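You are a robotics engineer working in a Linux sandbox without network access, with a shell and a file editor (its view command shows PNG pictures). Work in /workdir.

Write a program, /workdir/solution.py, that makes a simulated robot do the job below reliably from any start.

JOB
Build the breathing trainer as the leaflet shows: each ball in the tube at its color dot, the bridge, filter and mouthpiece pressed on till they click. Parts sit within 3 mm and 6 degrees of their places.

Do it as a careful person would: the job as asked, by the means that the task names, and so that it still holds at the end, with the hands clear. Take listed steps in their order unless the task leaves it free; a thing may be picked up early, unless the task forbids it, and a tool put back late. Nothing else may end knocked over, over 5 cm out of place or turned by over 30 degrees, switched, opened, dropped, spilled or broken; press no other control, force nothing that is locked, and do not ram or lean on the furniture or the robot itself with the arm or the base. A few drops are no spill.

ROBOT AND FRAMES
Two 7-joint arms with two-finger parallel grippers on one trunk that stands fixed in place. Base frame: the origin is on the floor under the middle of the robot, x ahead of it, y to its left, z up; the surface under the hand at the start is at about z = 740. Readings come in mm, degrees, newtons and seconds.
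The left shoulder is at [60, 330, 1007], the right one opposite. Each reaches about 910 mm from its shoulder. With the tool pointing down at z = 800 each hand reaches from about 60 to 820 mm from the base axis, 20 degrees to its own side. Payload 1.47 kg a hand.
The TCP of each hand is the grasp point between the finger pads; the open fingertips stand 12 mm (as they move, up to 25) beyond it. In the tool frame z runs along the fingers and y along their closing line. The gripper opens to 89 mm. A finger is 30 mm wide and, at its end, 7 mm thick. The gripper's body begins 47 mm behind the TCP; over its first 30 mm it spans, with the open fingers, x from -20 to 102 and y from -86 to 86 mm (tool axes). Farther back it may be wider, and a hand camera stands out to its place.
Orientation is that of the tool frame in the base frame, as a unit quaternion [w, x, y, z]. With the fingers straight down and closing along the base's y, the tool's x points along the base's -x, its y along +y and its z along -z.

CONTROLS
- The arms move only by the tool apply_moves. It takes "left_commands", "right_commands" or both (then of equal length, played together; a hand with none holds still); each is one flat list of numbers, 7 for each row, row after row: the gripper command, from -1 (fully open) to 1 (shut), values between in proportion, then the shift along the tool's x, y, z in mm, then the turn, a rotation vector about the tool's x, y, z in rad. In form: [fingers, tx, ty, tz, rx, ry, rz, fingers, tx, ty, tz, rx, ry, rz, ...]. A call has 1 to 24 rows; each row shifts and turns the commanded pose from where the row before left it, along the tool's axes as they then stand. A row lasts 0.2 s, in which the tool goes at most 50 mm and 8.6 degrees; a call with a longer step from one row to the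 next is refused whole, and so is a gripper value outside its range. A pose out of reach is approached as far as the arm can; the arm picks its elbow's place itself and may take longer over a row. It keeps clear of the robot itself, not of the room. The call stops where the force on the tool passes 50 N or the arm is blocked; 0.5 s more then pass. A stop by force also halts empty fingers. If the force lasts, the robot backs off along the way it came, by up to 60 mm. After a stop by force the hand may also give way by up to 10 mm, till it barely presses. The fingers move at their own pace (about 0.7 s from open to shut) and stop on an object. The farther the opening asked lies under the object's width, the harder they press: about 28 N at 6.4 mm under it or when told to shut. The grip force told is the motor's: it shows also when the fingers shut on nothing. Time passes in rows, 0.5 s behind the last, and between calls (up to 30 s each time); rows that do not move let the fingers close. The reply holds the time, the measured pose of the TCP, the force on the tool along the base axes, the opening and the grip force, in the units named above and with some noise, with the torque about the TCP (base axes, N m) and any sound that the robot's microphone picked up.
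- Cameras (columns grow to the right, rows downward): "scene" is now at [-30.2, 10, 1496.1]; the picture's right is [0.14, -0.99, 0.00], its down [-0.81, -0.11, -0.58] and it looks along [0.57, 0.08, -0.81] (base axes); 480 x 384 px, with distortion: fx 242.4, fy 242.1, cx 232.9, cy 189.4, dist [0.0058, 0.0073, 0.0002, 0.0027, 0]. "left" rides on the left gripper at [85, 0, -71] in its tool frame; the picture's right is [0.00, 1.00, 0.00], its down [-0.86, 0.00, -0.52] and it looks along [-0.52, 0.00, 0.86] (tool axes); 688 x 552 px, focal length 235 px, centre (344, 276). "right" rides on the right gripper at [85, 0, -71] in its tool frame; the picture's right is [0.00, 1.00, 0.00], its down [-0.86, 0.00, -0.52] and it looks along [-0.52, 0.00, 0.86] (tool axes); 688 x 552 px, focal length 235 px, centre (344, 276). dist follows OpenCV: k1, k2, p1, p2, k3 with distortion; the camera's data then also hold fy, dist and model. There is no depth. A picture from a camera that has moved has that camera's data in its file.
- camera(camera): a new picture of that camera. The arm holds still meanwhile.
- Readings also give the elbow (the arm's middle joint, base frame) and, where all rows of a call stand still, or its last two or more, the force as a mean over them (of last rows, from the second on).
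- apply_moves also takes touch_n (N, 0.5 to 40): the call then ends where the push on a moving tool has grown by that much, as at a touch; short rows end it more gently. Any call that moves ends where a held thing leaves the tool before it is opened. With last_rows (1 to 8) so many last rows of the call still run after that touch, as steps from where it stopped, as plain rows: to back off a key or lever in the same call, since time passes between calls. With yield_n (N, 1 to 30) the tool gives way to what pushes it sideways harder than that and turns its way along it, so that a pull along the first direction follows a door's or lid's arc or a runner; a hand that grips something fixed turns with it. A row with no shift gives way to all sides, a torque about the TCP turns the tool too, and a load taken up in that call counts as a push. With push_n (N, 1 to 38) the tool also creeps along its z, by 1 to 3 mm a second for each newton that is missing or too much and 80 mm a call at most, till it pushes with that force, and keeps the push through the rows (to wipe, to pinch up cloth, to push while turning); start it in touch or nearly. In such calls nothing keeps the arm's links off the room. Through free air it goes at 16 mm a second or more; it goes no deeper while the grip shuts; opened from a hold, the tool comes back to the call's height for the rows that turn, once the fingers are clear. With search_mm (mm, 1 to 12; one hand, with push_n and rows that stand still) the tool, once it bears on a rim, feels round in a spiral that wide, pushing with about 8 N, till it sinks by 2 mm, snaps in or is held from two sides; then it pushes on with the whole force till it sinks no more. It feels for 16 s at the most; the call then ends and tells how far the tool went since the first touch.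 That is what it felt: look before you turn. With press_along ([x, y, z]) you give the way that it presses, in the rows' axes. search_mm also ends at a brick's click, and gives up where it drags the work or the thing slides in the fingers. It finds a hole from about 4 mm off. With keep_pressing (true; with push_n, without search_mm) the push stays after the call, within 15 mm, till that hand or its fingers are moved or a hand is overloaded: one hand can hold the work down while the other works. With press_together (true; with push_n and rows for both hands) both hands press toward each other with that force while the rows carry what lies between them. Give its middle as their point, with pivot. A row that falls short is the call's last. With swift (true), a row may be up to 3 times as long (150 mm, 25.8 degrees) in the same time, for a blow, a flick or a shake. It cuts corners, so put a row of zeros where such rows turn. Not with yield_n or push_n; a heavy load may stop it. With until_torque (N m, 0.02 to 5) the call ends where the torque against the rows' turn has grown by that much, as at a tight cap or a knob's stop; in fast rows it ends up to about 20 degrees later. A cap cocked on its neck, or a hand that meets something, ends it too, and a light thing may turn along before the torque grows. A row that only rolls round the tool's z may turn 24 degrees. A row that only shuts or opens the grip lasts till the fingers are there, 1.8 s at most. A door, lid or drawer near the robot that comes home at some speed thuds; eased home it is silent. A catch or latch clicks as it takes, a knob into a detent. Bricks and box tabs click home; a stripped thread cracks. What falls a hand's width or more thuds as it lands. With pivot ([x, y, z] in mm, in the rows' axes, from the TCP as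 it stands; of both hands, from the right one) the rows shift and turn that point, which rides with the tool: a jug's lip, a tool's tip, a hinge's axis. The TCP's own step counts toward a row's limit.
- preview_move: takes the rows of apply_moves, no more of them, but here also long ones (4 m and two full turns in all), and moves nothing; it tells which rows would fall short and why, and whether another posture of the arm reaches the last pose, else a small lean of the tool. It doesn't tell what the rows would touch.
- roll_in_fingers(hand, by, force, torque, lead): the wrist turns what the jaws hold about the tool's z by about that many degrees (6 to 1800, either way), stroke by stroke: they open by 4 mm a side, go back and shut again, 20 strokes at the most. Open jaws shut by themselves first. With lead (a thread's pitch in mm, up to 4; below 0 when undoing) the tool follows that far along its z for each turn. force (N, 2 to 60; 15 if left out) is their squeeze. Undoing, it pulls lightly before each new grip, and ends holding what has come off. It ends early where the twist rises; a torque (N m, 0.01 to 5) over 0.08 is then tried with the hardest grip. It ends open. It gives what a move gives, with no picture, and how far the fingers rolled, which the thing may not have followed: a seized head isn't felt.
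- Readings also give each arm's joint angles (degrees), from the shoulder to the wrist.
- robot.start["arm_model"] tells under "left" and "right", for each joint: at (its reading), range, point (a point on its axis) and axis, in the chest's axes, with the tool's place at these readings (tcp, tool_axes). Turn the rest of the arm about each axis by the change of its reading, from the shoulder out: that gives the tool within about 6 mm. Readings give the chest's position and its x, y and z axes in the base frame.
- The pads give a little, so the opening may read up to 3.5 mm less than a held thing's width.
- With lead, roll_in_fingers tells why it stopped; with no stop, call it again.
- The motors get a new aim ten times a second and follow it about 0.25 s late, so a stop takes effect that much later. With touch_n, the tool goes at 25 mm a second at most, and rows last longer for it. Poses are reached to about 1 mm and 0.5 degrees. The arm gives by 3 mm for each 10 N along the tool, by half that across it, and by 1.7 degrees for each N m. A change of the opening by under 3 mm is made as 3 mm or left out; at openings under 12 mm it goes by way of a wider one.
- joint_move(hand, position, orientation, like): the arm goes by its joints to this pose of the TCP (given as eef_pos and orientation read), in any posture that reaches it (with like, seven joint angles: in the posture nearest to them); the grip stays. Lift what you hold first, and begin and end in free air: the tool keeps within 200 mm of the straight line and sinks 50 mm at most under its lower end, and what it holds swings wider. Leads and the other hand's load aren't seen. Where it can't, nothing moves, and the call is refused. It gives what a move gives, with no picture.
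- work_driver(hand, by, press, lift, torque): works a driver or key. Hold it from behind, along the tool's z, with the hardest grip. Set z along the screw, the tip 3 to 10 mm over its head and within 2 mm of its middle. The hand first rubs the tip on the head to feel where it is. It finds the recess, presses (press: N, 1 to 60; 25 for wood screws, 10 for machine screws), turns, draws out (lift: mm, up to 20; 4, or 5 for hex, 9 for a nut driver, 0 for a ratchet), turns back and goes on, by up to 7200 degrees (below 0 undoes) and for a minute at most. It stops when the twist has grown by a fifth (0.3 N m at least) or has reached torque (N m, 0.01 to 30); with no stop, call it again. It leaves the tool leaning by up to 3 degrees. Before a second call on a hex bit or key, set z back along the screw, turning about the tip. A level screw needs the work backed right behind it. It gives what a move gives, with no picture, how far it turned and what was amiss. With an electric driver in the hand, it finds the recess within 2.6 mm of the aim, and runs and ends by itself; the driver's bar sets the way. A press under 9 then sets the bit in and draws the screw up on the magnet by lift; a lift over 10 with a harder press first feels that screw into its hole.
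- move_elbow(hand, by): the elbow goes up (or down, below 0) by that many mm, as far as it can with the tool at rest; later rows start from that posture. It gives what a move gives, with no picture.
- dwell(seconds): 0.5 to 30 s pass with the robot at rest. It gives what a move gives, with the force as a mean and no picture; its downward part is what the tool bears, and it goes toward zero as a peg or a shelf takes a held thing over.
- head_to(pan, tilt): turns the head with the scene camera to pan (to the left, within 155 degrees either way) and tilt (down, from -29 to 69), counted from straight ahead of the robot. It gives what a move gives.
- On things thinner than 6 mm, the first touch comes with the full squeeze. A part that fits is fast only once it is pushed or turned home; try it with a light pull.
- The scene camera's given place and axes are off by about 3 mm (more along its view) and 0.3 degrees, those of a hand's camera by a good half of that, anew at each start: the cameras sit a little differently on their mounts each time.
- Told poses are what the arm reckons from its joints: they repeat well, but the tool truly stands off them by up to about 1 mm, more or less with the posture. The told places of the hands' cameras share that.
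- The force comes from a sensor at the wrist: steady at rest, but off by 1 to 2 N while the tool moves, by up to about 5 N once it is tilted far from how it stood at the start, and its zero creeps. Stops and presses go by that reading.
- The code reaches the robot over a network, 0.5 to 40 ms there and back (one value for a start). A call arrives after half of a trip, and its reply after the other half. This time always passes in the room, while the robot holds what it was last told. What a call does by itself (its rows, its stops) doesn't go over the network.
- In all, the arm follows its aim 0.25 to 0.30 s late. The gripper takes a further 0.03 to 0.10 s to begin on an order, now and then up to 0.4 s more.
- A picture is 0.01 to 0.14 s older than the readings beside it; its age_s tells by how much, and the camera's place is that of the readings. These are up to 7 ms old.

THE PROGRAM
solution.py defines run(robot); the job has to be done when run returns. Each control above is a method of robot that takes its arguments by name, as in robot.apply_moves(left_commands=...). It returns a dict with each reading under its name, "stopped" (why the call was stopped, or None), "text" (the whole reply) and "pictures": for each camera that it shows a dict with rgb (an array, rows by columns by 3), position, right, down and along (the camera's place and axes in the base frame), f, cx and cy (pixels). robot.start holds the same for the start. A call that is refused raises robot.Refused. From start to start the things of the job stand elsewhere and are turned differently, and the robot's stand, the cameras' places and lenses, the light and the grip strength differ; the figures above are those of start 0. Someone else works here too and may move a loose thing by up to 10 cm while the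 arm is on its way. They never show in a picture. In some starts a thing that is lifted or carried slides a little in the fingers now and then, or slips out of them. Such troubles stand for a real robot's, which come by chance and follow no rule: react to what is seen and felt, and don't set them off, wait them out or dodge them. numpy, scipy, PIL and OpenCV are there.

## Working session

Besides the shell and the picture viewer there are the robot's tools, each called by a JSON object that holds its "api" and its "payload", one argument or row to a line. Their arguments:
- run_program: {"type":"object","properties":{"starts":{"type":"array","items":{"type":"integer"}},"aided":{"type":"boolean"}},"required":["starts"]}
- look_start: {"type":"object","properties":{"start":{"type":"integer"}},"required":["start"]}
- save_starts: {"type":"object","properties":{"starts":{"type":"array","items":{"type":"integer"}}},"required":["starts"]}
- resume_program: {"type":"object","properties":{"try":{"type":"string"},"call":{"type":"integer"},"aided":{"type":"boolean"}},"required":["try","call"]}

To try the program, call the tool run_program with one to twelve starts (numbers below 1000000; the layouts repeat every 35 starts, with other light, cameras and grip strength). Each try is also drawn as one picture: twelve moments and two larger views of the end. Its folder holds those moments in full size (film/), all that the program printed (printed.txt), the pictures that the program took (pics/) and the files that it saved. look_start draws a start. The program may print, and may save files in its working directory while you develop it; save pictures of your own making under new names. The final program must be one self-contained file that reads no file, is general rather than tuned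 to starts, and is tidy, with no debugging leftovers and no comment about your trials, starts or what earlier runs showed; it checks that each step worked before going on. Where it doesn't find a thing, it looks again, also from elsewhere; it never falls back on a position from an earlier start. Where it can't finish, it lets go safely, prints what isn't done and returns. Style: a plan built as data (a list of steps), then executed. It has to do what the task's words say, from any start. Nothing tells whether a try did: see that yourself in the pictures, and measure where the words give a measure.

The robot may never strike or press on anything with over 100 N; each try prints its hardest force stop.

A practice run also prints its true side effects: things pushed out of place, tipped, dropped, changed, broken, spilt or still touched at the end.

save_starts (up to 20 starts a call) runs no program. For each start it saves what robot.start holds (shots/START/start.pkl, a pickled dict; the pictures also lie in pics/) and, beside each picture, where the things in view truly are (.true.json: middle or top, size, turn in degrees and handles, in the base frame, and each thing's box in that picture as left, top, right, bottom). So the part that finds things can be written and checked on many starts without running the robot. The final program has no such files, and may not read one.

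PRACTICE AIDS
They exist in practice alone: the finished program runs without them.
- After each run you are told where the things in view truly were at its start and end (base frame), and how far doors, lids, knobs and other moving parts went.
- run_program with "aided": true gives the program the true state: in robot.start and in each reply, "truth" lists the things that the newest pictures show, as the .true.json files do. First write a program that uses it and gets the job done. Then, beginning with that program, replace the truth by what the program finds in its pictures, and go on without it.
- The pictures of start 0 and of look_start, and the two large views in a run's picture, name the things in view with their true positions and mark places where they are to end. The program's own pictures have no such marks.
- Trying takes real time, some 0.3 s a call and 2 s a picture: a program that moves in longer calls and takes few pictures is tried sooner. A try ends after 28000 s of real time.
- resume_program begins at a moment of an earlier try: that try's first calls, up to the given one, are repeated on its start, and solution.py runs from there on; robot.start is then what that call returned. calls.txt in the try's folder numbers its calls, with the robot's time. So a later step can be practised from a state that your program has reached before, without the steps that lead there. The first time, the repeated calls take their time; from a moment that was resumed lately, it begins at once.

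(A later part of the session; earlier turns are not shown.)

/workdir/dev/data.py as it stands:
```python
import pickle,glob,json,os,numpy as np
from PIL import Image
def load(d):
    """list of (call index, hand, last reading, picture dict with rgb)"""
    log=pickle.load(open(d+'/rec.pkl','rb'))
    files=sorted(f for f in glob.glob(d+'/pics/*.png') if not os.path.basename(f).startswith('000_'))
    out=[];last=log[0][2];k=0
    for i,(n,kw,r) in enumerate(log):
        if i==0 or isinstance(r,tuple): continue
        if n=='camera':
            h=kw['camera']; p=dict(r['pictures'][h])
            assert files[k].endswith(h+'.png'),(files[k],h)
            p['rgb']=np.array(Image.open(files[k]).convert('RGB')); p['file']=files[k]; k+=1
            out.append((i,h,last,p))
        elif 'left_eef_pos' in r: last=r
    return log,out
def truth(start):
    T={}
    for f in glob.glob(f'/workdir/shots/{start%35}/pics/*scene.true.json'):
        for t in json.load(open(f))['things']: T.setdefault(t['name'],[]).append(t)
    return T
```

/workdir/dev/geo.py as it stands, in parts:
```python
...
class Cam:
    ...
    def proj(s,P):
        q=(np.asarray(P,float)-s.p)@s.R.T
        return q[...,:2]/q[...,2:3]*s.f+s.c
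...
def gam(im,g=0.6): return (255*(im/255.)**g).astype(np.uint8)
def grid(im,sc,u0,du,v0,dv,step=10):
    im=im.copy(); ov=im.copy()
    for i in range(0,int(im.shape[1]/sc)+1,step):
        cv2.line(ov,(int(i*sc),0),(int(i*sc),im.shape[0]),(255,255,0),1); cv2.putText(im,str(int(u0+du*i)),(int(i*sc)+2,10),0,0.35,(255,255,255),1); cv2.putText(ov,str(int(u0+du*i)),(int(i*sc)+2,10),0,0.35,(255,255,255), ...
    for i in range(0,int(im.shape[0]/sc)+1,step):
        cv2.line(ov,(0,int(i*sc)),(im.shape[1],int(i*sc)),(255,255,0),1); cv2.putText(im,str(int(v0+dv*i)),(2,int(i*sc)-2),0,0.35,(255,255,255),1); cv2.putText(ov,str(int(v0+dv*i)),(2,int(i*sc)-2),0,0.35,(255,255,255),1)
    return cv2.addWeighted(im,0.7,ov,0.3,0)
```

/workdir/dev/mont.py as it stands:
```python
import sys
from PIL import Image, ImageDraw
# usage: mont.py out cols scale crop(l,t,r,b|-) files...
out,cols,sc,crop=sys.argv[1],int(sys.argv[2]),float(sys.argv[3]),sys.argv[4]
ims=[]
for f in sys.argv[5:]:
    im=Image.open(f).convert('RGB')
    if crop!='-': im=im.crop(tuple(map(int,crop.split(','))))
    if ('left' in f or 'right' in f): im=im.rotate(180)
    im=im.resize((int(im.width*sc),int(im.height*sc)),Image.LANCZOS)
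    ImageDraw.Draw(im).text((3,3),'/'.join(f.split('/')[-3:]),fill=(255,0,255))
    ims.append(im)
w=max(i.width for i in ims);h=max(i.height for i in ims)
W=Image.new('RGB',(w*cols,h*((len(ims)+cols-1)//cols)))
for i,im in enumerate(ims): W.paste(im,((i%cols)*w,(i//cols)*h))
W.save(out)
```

View /tmp/m.png

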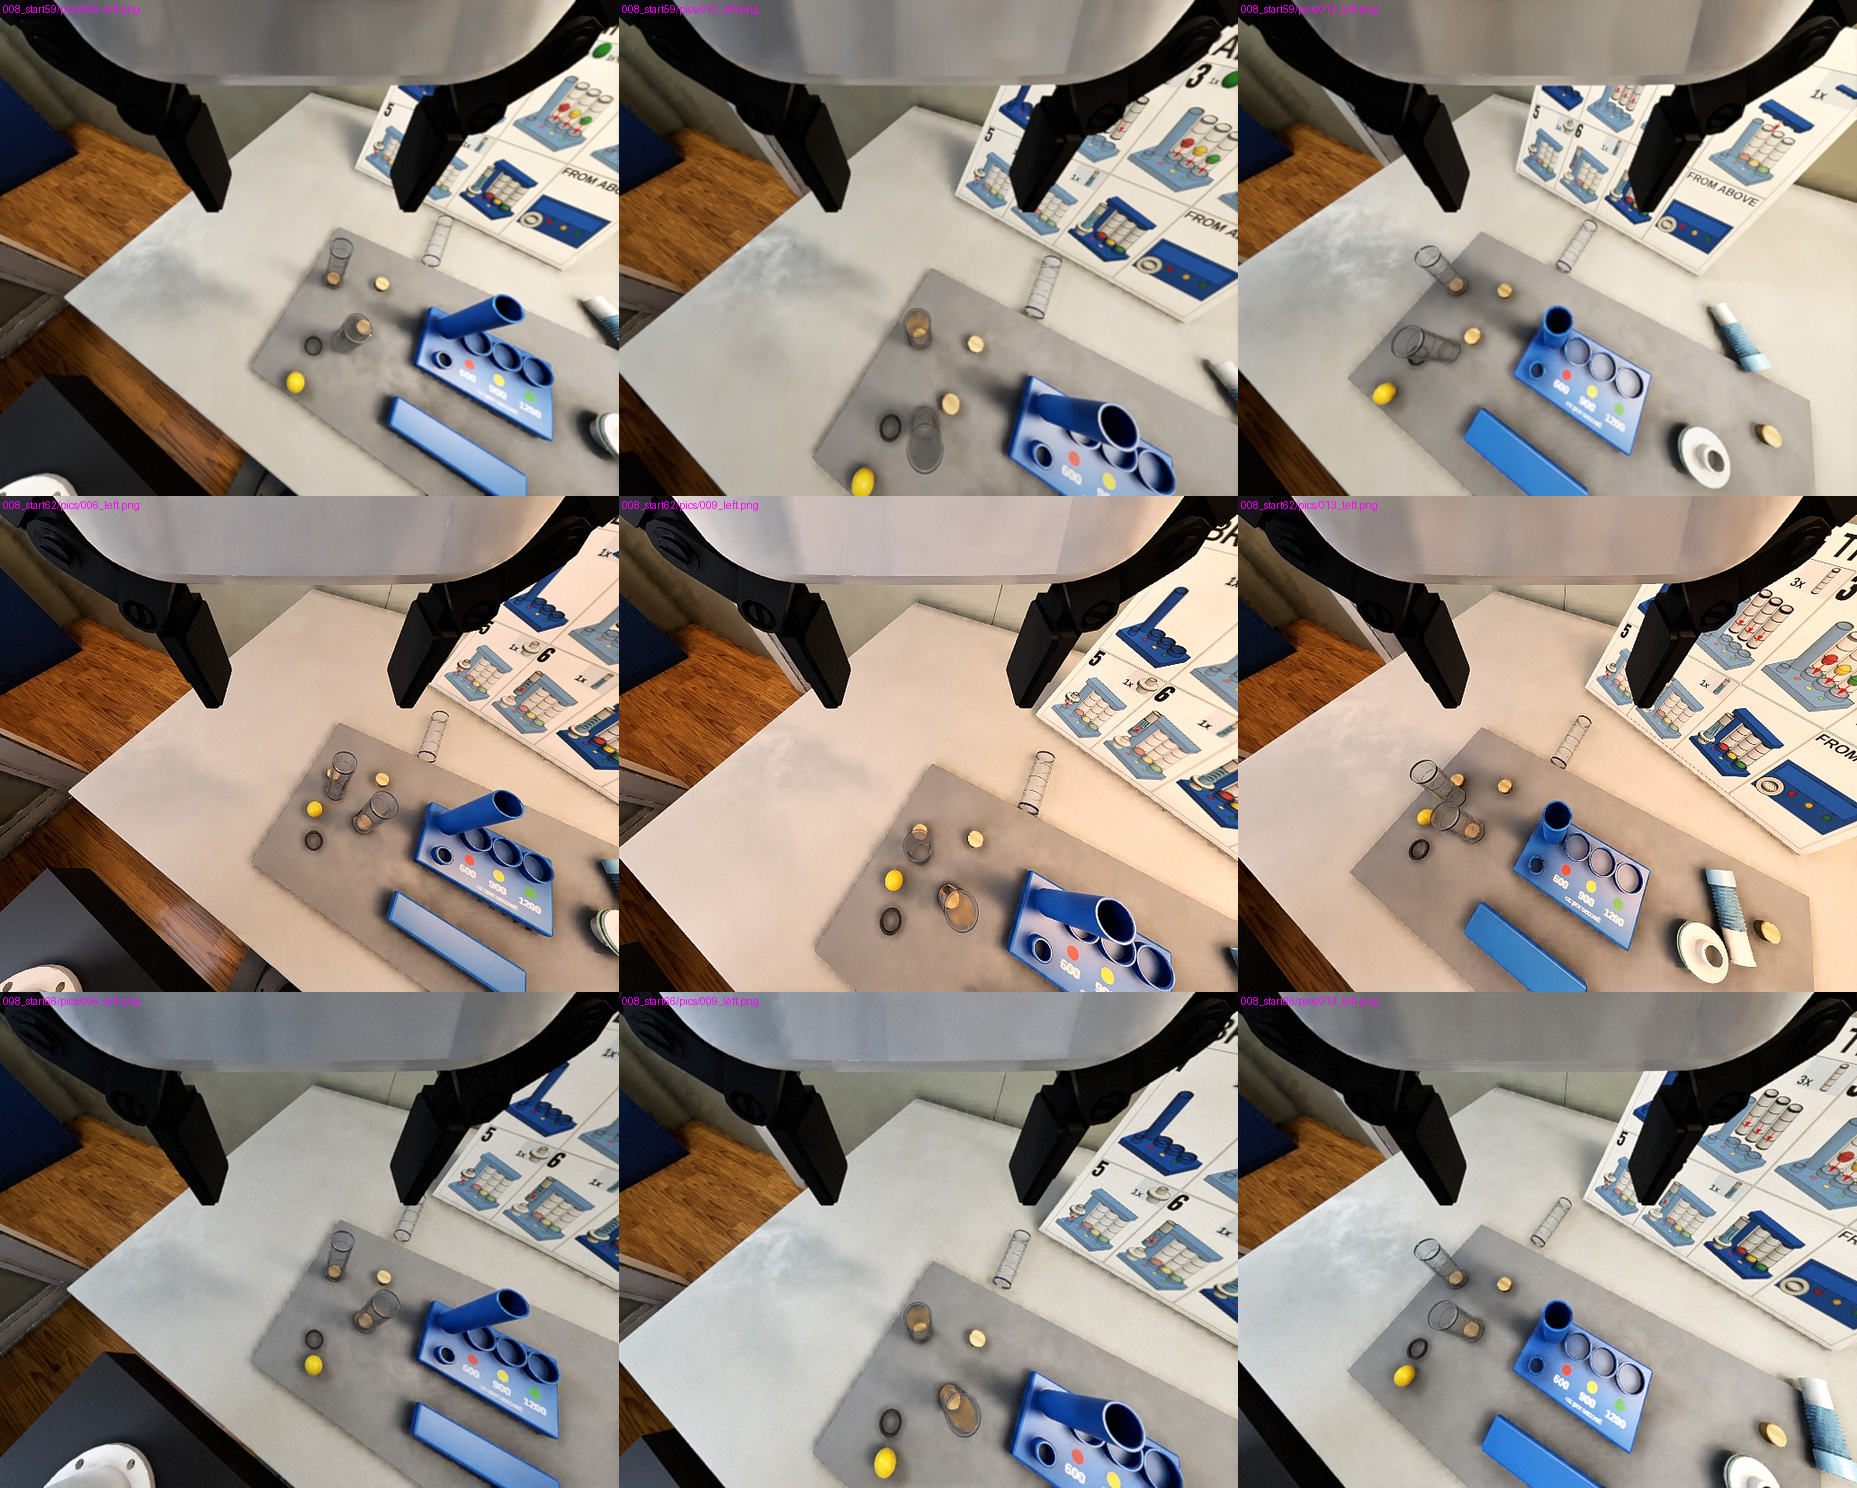

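```bash
cd /workdir; rm /tmp/m.png; python - <<'E'
import sys; sys.path.insert(0,'dev')
from data import *
from geo import *
ims=[]
for s in (36,59,62):
    log,P=load(f'runs/008_start{s}')
    T={}
    for t in log[0][2]['truth']: T.setdefault(t['name'],[]).append(t)
    print(s,[(t['centre'],t['yaw'],t['tilt']) for t in T['air tube']],[(t['centre'],t['yaw'],t['tilt']) for t in T['hose mouthpiece']], list(T))
    row=[]
    for t,k in [(t,3) for t in T['air tube']]+[(T['hose mouthpiece'][0],6),(T['air filter'][0],6)]:
        c=Cam(P[k][3]['file']); u,v=c.proj(t['centre']).round().astype(int)
        im=cv2.getRectSubPix(c.rgb,(100,100),(float(u),float(v)))
        row.append(cv2.resize(im[::-1,::-1],None,fx=3.6,fy=3.6,interpolation=cv2.INTER_CUBIC))
    ims.append(np.hstack(row))
Image.fromarray(np.vstack(ims)).save('/tmp/m.png')
E
```

```text
36 [([454.0, 241.0, 801.0], -141.0, 0), ([402.0, 323.0, 801.0], -161.0, 0), ([379.0, 244.0, 801.0], -8.0, 0)] [([500.0, -52.0, 762.0], 55.0, 91)] ['air tube', 'float ball', 'top bridge', 'air filter', 'hose mouthpiece', 'trainer base', 'trainer kit board', 'day cup', 'breathing trainer leaflet', 'timer battery']
59 [([634.0, 59.0, 754.0], -92.0, 90), ([470.0, 190.0, 801.0], -90.0, 0), ([394.0, 137.0, 801.0], 114.0, 0)] [([608.0, -197.0, 758.0], 37.0, 97)] ['air tube', 'float ball', 'top bridge', 'air filter', 'hose mouthpiece', 'trainer base', 'trainer kit board', 'day cup']
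62 [([629.0, 69.0, 754.0], 90.0, 90), ([449.0, 176.0, 801.0], -30.0, 0), ([425.0, 120.0, 801.0], -90.0, 0)] [([505.0, -196.0, 762.0], 115.0, 92)] ['air tube', 'float ball', 'top bridge', 'air filter', 'hose mouthpiece', 'trainer base', 'trainer kit board', 'day cup', 'timer battery', 'breathing trainer leaflet']
```

View /tmp/m.png

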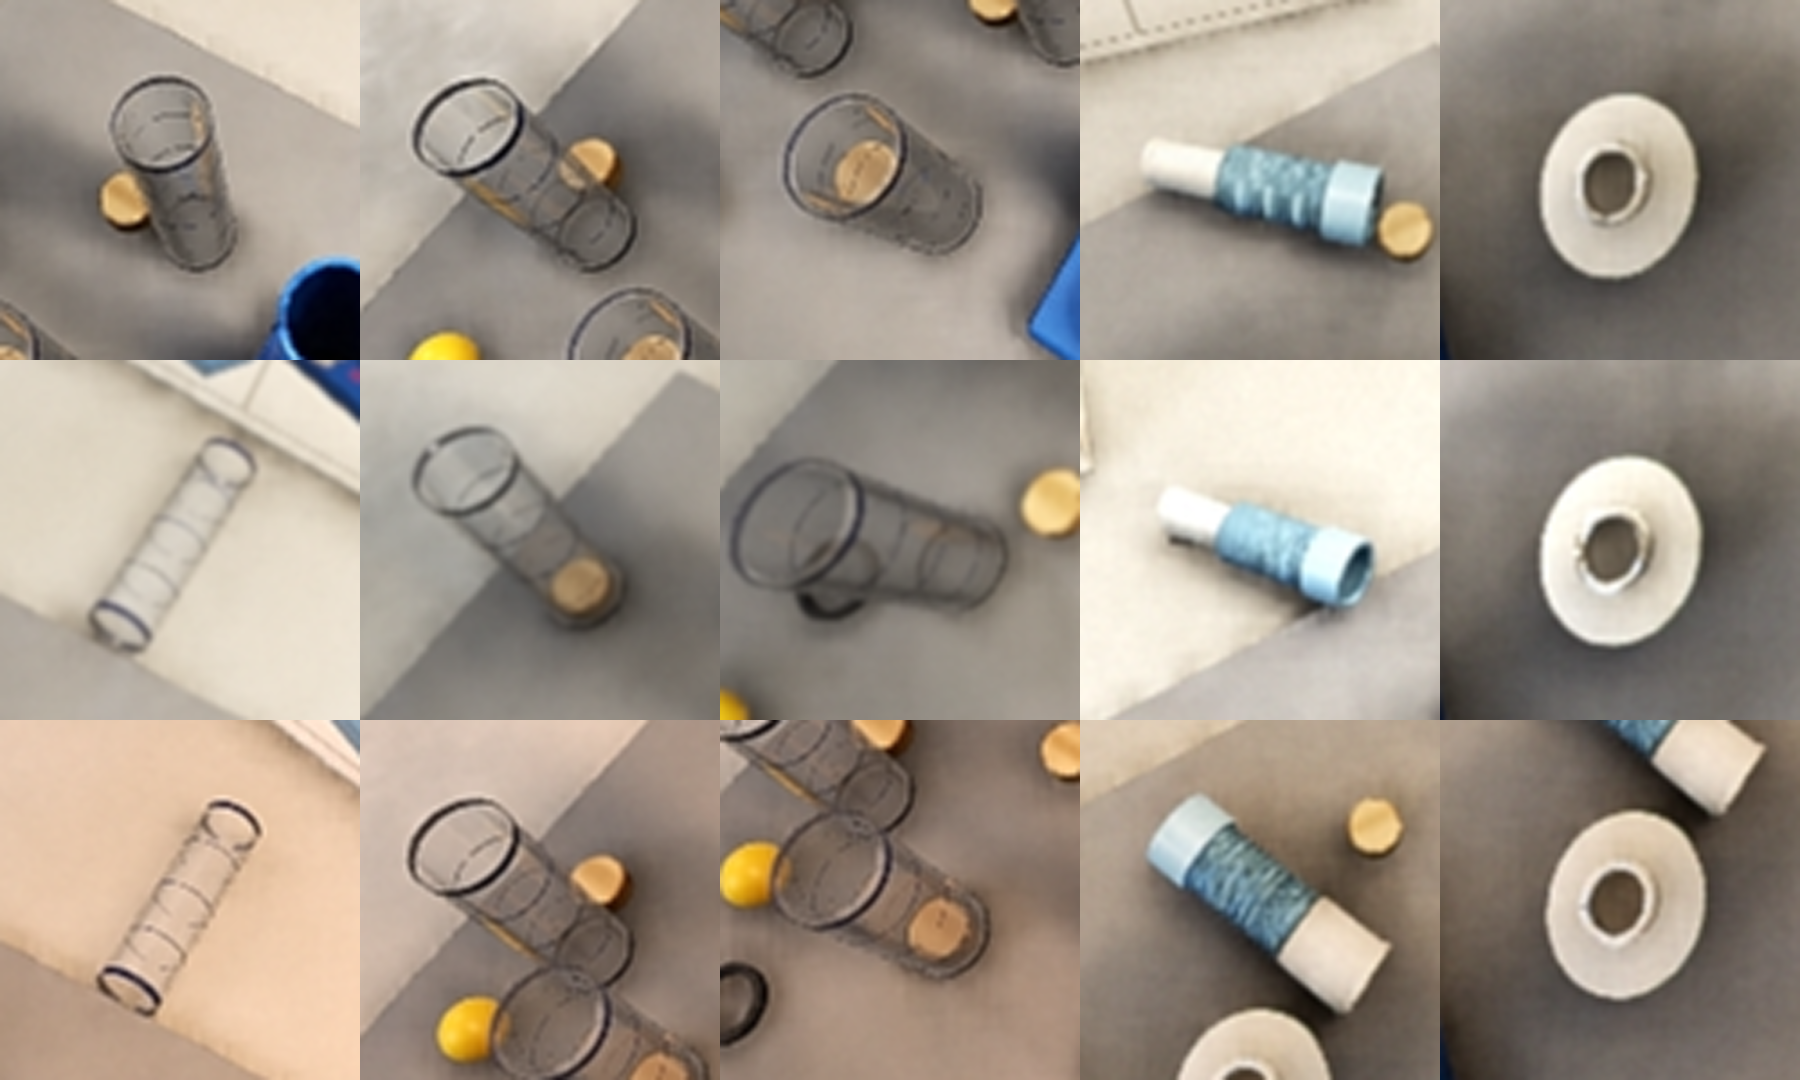

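```bash
cd /workdir; ls runs/006_start2/pics/*.png runs/004_start0/pics/*.png | xargs -n1 basename | tr '\n' ' '; ls runs/006_start2 runs/004_start0; python dev/mont.py /tmp/m.png 5 1.25 200,100,490,420 $(ls runs/006_start2/pics/*.png | grep -v /000_ | head -15)
```

```text
000_left.png 000_right.png 000_scene.png 020_right.png 031_right.png 039_right.png 043_right.png 052_left.png 054_left.png 057_left.png 059_left.png 072_right.png 076_left.png 078_left.png 089_right.png 091_right.png 095_left.png 097_left.png 000_left.png 000_right.png 000_scene.png 005_left.png 012_left.png 067_left.png 071_left.png 075_left.png 082_left.png 089_left.png 093_left.png 097_left.png 104_left.png 111_left.png 116_left.png 122_left.png 127_left.png 130_left.png 137_right.png 142_right.png 145_right.png 152_right.png 156_right.png 160_right.png 172_right.png 174_right.png 182_right.png 188_right.png 196_right.png 198_right.png 206_right.png 208_right.png runs/004_start0:
calls.txt
film
film.png
pics
printed.txt
solution.py

runs/006_start2:
calls.txt
film
film.png
pics
printed.txt
solution.py
```

View /tmp/m.png

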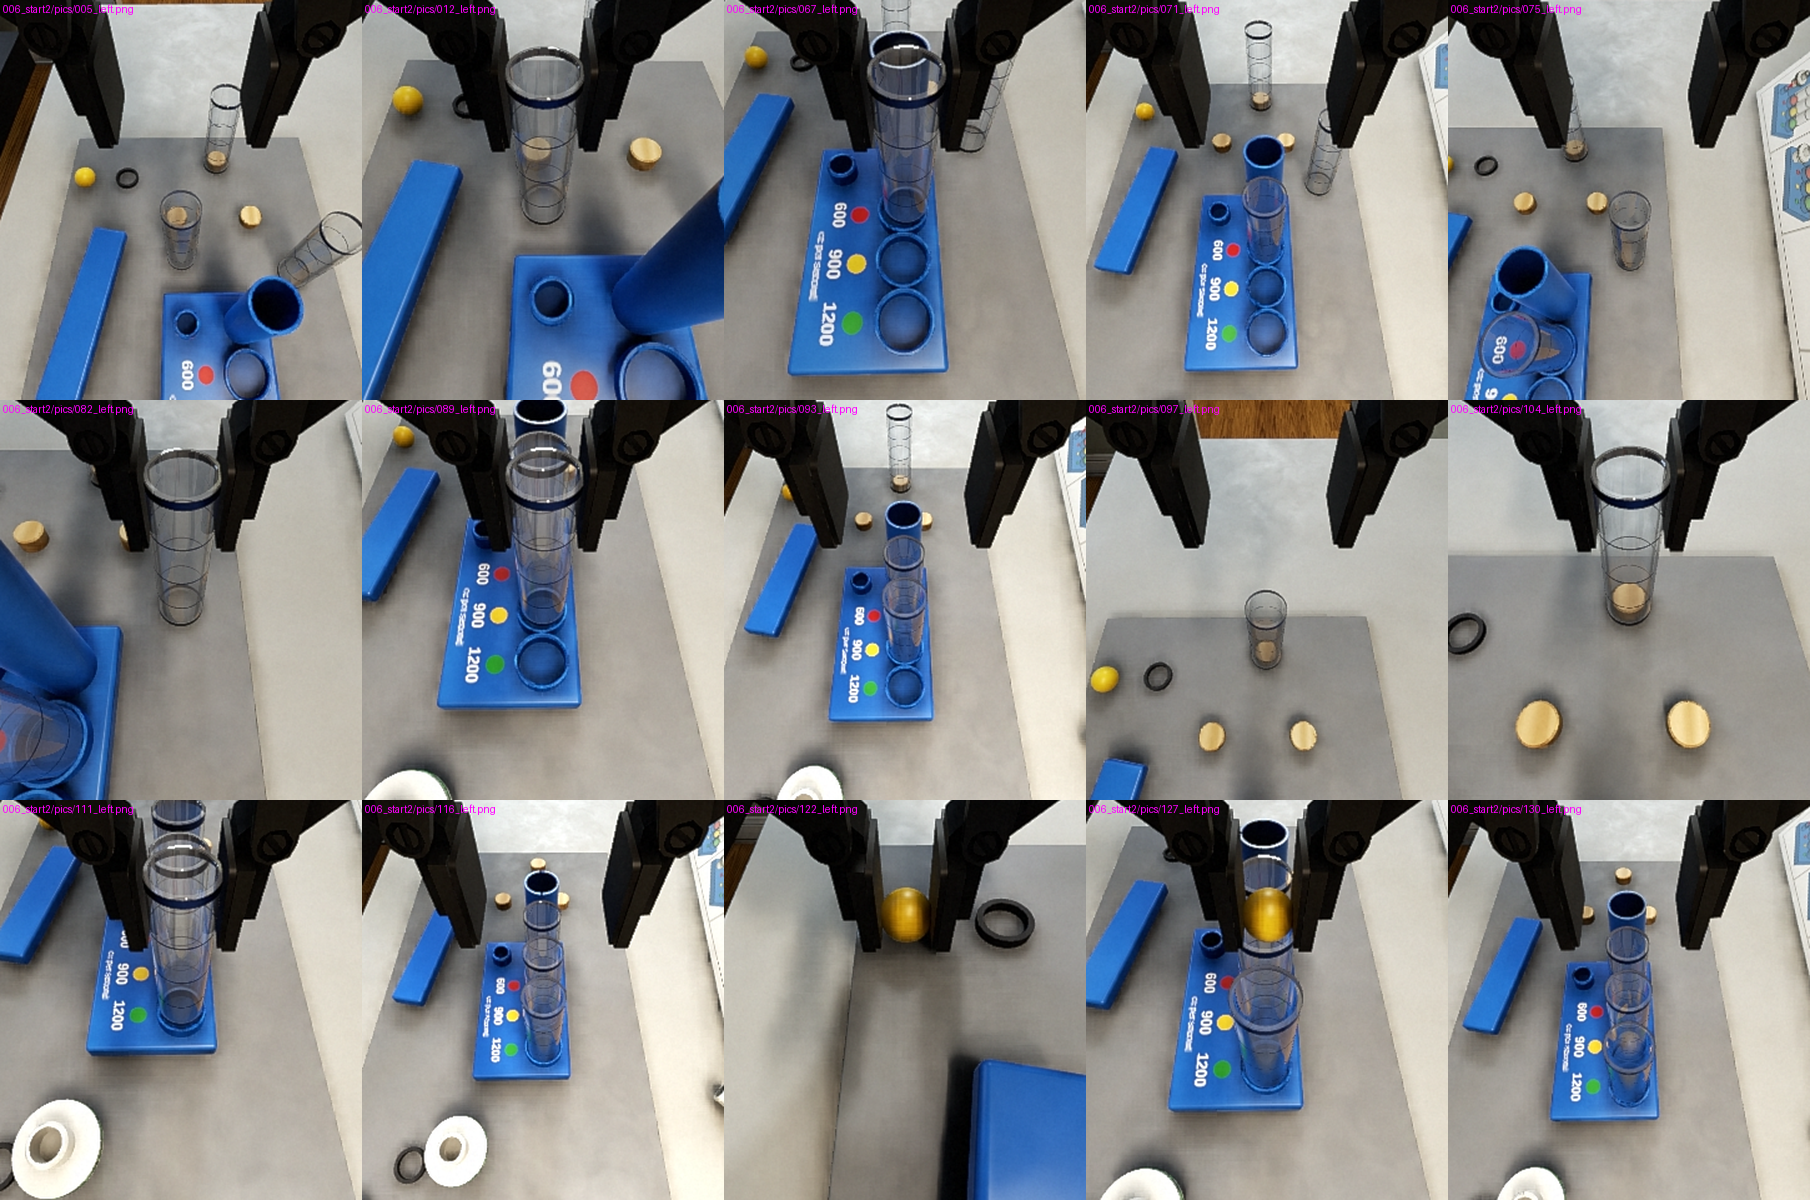

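```bash
cd /workdir; rm -f /tmp/m.png; python - <<'E'
import sys; sys.path.insert(0,'dev')
from data import *
from geo import *
import pickle
S=pickle.load(open('shots/0/start.pkl','rb'))
m=S['arm_model']['left']; 
for j in m['joints'] if 'joints' in m else m: print(j if not isinstance(j,str) else (j,m[j]))
print(m.get('tcp'))
a=Cam('runs/006_start2/pics/097_left').rgb; b=Cam('runs/006_start2/pics/122_left').rgb
def z(im,l,t,r,bo,sc):
    im=gam(im[t:bo,l:r],0.45); im=cv2.resize(im,None,fx=sc,fy=sc,interpolation=cv2.INTER_CUBIC)
    return grid(im,sc,l,1,t,1,20)
o=np.hstack([z(a,140,290,360,552,3.6),z(b,190,290,410,552,3.6)])
Image.fromarray(o).save('/tmp/m.png')
E
```

```text
('at', [53.37, -29.32, -42.3, 128.78, -19.93, 74.65, -159.58])
('range', [[-175.0, 175.0], [-116.0, 118.0], [-175.0, 175.0], [-3.0, 181.0], [-175.0, 175.0], [-95.0, 178.0], [-175.0, 175.0]])
('point', [[60.0, 330.0, 0.0], [60.0, 330.0, 0.0], [-25.6, 445.1, 255.5], [22.9, 439.1, 274.5], [359.8, 341.9, 254.4], [359.8, 341.9, 254.4], [431.1, 315.3, 157.5]])
('axis', [[0.0, 0.0, -1.0], [0.8025, 0.5967, 0.0], [0.2922, -0.393, -0.8719], [0.2434, 0.9122, -0.3296], [-0.904, 0.3365, 0.2637], [0.3486, 0.9373, -0.0009], [-0.0006, 0.0012, 1.0]])
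('slides', [False, False, False, False, False, False, False])
('tcp', [431.2, 315.1, 7.7])
('tool_axes', [[-1.0, -0.0004, -0.0006], [-0.0004, 1.0, -0.0012], [0.0006, -0.0012, -1.0]])
[431.2, 315.1, 7.7]
```

View /tmp/m.png

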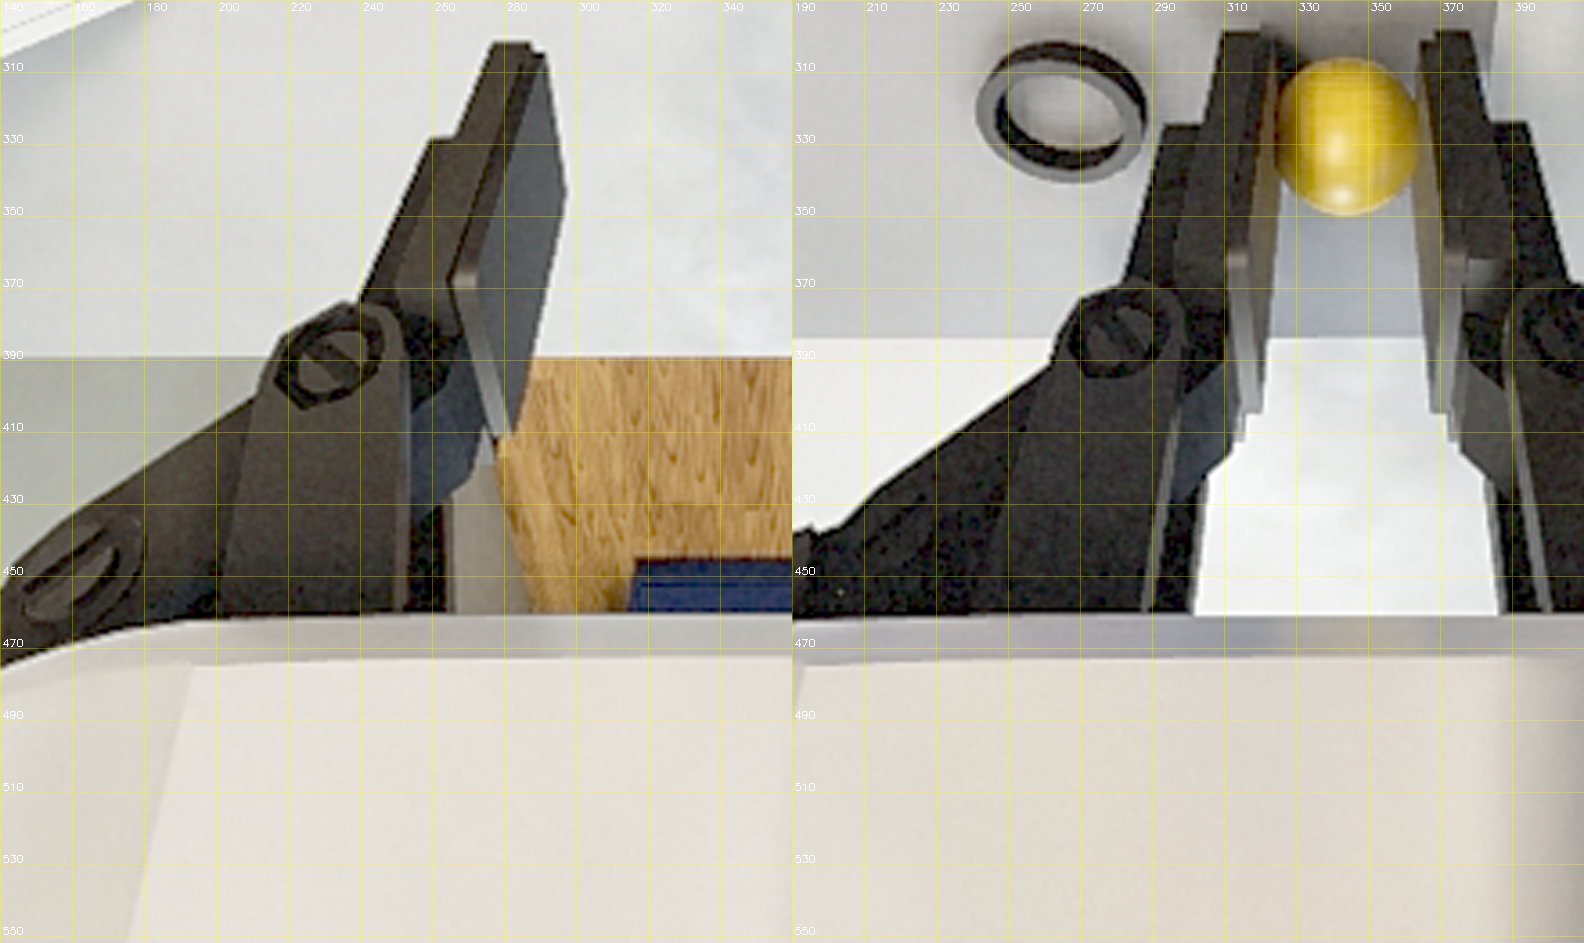

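```bash
cd /workdir
cat > /tmp/col.py <<'E'
import sys; sys.path.insert(0,'dev')
from data import *
from geo import *
import matplotlib; matplotlib.use('Agg'); import matplotlib.pyplot as plt
E
python -c "import matplotlib" ; python - <<'E'
import sys; sys.path.insert(0,'dev')
from data import *
from geo import *
from collections import defaultdict
D=defaultdict(list)
for s in (36,38,40,44,46,59,62,64,66,68):
    log,P=load(f'runs/008_start{s}'); T=truth(s)
    b=np.array(T['trainer base'][0]['centre']); b[2]=0
    for i,h,r,p in P[1:]:
        c=Cam(p['file']); im=c.rgb.astype(np.float32)
        x=im[:300].reshape(-1,3); mx=x.max(1); ok=(mx>60)&(mx<250)&(x.min(1)>0.65*mx)
        g=np.median(x[ok]/x[ok].mean(1,keepdims=True),axis=0); im=im/g
        D['gain'].append(g*100)
        def add(n,pt,f=None):
            u,v=c.proj(pt)
            if 5<u<683 and 5<v<300: 
                col=cv2.getRectSubPix(im,(1,1),(float(u),float(v)))[0,0]
                D[f(col) if f else n].append(col)
        for n,y in (('dotR',17),('dotY',-17),('dotG',-51)): add(n,b+[-10,y,765])
        for y in (0,-34,34,-68): add('plate',b+[-8,y,765])
        add('bridge',np.array(T['top bridge'][0]['centre'])+[0,0,11])
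        add('column',b+[20,51,820])
        for t in T['float ball']: add('',t['centre'],lambda c:'ballG' if c[1]>c[0]*1.2 else 'ballY' if c[1]>c[0]*.55 else 'ballR')
        f=np.array(T['air filter'][0]['centre']); 
        for d in ([-17,0],[0,17],[0,-17]): add('filter',f+[*d,8])
        add('board',b+[-120,-150,749]); add('board',b+[80,0,749]); add('table',b+[0,300,740]);add('table',b+[-50,-300,740])
        add('peg',b+[40,118,760])
        m=T['hose mouthpiece'][0]
        if m['tilt']>45:
            for k in (0,90,180,270):
                a=np.radians(m['yaw']+k); ax=np.array([np.cos(a),np.sin(a),0]); 
                add(f'm{k}',np.array(m['centre'])+ax*33)
            add('hose',m['centre'])
for k,v in D.items():
    v=np.array(v); s=v.sum(1)
    q=lambda a:np.percentile(a,[3,15,50,85,97]).round(2).tolist()
    print(k,len(v),'I',np.percentile(s/3,[3,50,97]).round().tolist(),'(B-R)/s',q(3*(v[:,2]-v[:,0])/s),'(G-(R+B)/2)/s',q(3*(v[:,1]-(v[:,0]+v[:,2])/2)/s))
E
```

```text
Traceback (most recent call last):
  File "<string>", line 1, in <module>
    import matplotlib
ModuleNotFoundError: No module named 'matplotlib'
Traceback (most recent call last):
  File "<stdin>", line 8, in <module>
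KeyError: 'trainer base'
```

```bash
cd /workdir; cat >> dev/data.py <<'E'
def truth(start):
    seen={}
    for f in glob.glob(f'/workdir/shots/{start%35}/pics/*.true.json'):
        for t in json.load(open(f))['things']: seen[t['name'],tuple(t['centre'])]=t
    for d in glob.glob(f'/workdir/runs/008_start*'):
        if int(d.split('start')[1])%35==start%35:
            for n,k,r in pickle.load(open(d+'/rec.pkl','rb')):
                if isinstance(r,dict):
                    for t in r.get('truth',[]):
                        if not any(a==t['name'] and np.linalg.norm(np.subtract(c,t['centre']))<8 for a,c in seen): seen[t['name'],tuple(t['centre'])]=t
    T={}
    for (n,c),t in seen.items(): T.setdefault(n,[]).append(t)
    return T
E
cat > /tmp/col.py <<'E'
import sys; sys.path.insert(0,'dev')
from data import *
from geo import *
from collections import defaultdict
D=defaultdict(list)
for s in (36,38,40,44,46,59,62,64,66,68):
    log,P=load(f'runs/008_start{s}'); T=truth(s)
    b=np.array(T['trainer kit board'][0]['centre'])+[18,0,0]; b[2]=0
    for i,h,r,p in P[1:]:
        c=Cam(p['file']); im=c.rgb.astype(np.float32)
        x=im[:300].reshape(-1,3); mx=x.max(1); ok=(mx>60)&(mx<250)&(x.min(1)>0.65*mx)
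        g=np.median(x[ok]/x[ok].mean(1,keepdims=True),axis=0); im=im/g
        D['gain'].append(g*100)
        def add(n,pt,f=None):
            u,v=c.proj(pt)
            if 5<u<683 and 5<v<300: 
                col=cv2.getRectSubPix(im,(1,1),(float(u),float(v)))[0,0]
                D[f(col) if f else n].append(col)
        for n,y in (('dotR',17),('dotY',-17),('dotG',-51)): add(n,b+[-10,y,765])
        for y in (0,-34,34,-68): add('plate',b+[-8,y,765])
        add('bridge',np.array(T['top bridge'][0]['centre'])+[0,0,11])
        add('column',b+[20,51,820])
        for t in T['float ball']: add('',t['centre'],lambda c:'ballG' if c[1]>c[0]*1.2 else 'ballY' if c[1]>c[0]*.55 else 'ballR')
        f=np.array(T['air filter'][0]['centre']); 
        for d in ([-17,0],[0,17],[0,-17]): add('filter',f+[*d,8])
        add('board',b+[-120,-150,749]); add('board',b+[80,0,749]); add('table',b+[0,300,740]);add('table',b+[-50,-300,740])
        add('peg',b+[40,118,760])
        m=T['hose mouthpiece'][0]
        if m['tilt']>45:
            for k in (0,90,180,270):
                a=np.radians(m['yaw']+k); ax=np.array([np.cos(a),np.sin(a),0]); 
                add(f'm{k}',np.array(m['centre'])+ax*33)
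            add('hose',m['centre'])
for k,v in D.items():
    v=np.array(v); s=v.sum(1)
    q=lambda a:np.percentile(a,[3,15,50,85,97]).round(2).tolist()
    print(k,len(v),'I',np.percentile(s/3,[3,50,97]).round().tolist(),'b',q(3*(v[:,2]-v[:,0])/s),'g',q(3*(v[:,1]-(v[:,0]+v[:,2])/2)/s))
E
python /tmp/col.py
```

```text
gain 80 I [100.0, 100.0, 100.0] b [-0.36, -0.15, -0.09, -0.02, 0.0] g [-0.03, -0.01, 0.01, 0.02, 0.04]
dotR 80 I [58.0, 110.0, 161.0] b [-2.26, -1.78, -1.25, -0.92, -0.13] g [-1.09, -0.86, -0.61, -0.38, -0.27]
dotY 80 I [130.0, 179.0, 205.0] b [-1.28, -1.09, -0.86, -0.64, -0.02] g [0.07, 0.3, 0.38, 0.45, 0.5]
dotG 70 I [65.0, 116.0, 168.0] b [-0.19, -0.11, -0.04, 0.04, 0.31] g [0.23, 0.55, 0.8, 1.2, 1.25]
plate 309 I [72.0, 144.0, 211.0] b [0.28, 0.43, 0.87, 1.42, 1.65] g [-0.26, -0.19, -0.09, -0.05, -0.04]
bridge 51 I [81.0, 131.0, 192.0] b [0.41, 0.58, 1.23, 1.59, 1.74] g [-0.22, -0.19, -0.09, -0.05, -0.03]
column 74 I [1.0, 50.0, 90.0] b [1.72, 1.81, 1.96, 2.08, 3.0] g [-1.5, -0.45, -0.32, -0.26, -0.22]
ballY 44 I [120.0, 162.0, 188.0] b [-1.35, -1.26, -1.04, -0.91, -0.84] g [0.31, 0.34, 0.39, 0.45, 0.47]
board 129 I [69.0, 142.0, 186.0] b [-0.06, -0.03, 0.01, 0.05, 1.75] g [-0.27, -0.02, -0.01, -0.0, 0.01]
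table 99 I [164.0, 195.0, 241.0] b [-0.07, -0.04, 0.0, 0.06, 0.1] g [-0.01, -0.0, 0.0, 0.01, 0.02]
peg 80 I [15.0, 123.0, 167.0] b [-0.04, -0.02, 0.01, 1.6, 2.31] g [-0.84, -0.26, -0.01, -0.0, -0.0]
m0 37 I [112.0, 179.0, 254.0] b [-0.09, -0.07, 0.02, 0.07, 0.1] g [-0.02, -0.01, 0.0, 0.01, 0.02]
filter 174 I [166.0, 233.0, 255.0] b [-0.04, -0.01, 0.04, 0.1, 0.13] g [-0.02, -0.01, 0.0, 0.01, 0.06]
m90 38 I [74.0, 202.0, 248.0] b [-0.06, -0.02, 0.01, 0.11, 0.25] g [-0.02, -0.01, -0.0, 0.02, 0.03]
m180 42 I [130.0, 191.0, 250.0] b [-0.14, -0.11, -0.0, 0.29, 0.39] g [-0.01, 0.0, 0.01, 0.03, 0.04]
m270 41 I [45.0, 203.0, 250.0] b [-0.1, -0.06, 0.02, 0.35, 0.9] g [-0.01, -0.0, 0.01, 0.02, 0.04]
hose 39 I [94.0, 155.0, 229.0] b [0.13, 0.39, 0.46, 0.52, 0.68] g [0.01, 0.03, 0.05, 0.05, 0.06]
ballR 41 I [68.0, 94.0, 139.0] b [-2.34, -1.95, -1.7, -1.34, -1.08] g [-1.08, -0.93, -0.81, -0.6, -0.49]
ballG 41 I [62.0, 90.0, 135.0] b [-0.09, -0.06, -0.01, 0.05, 0.07] g [0.69, 0.74, 1.12, 1.39, 1.54]
```

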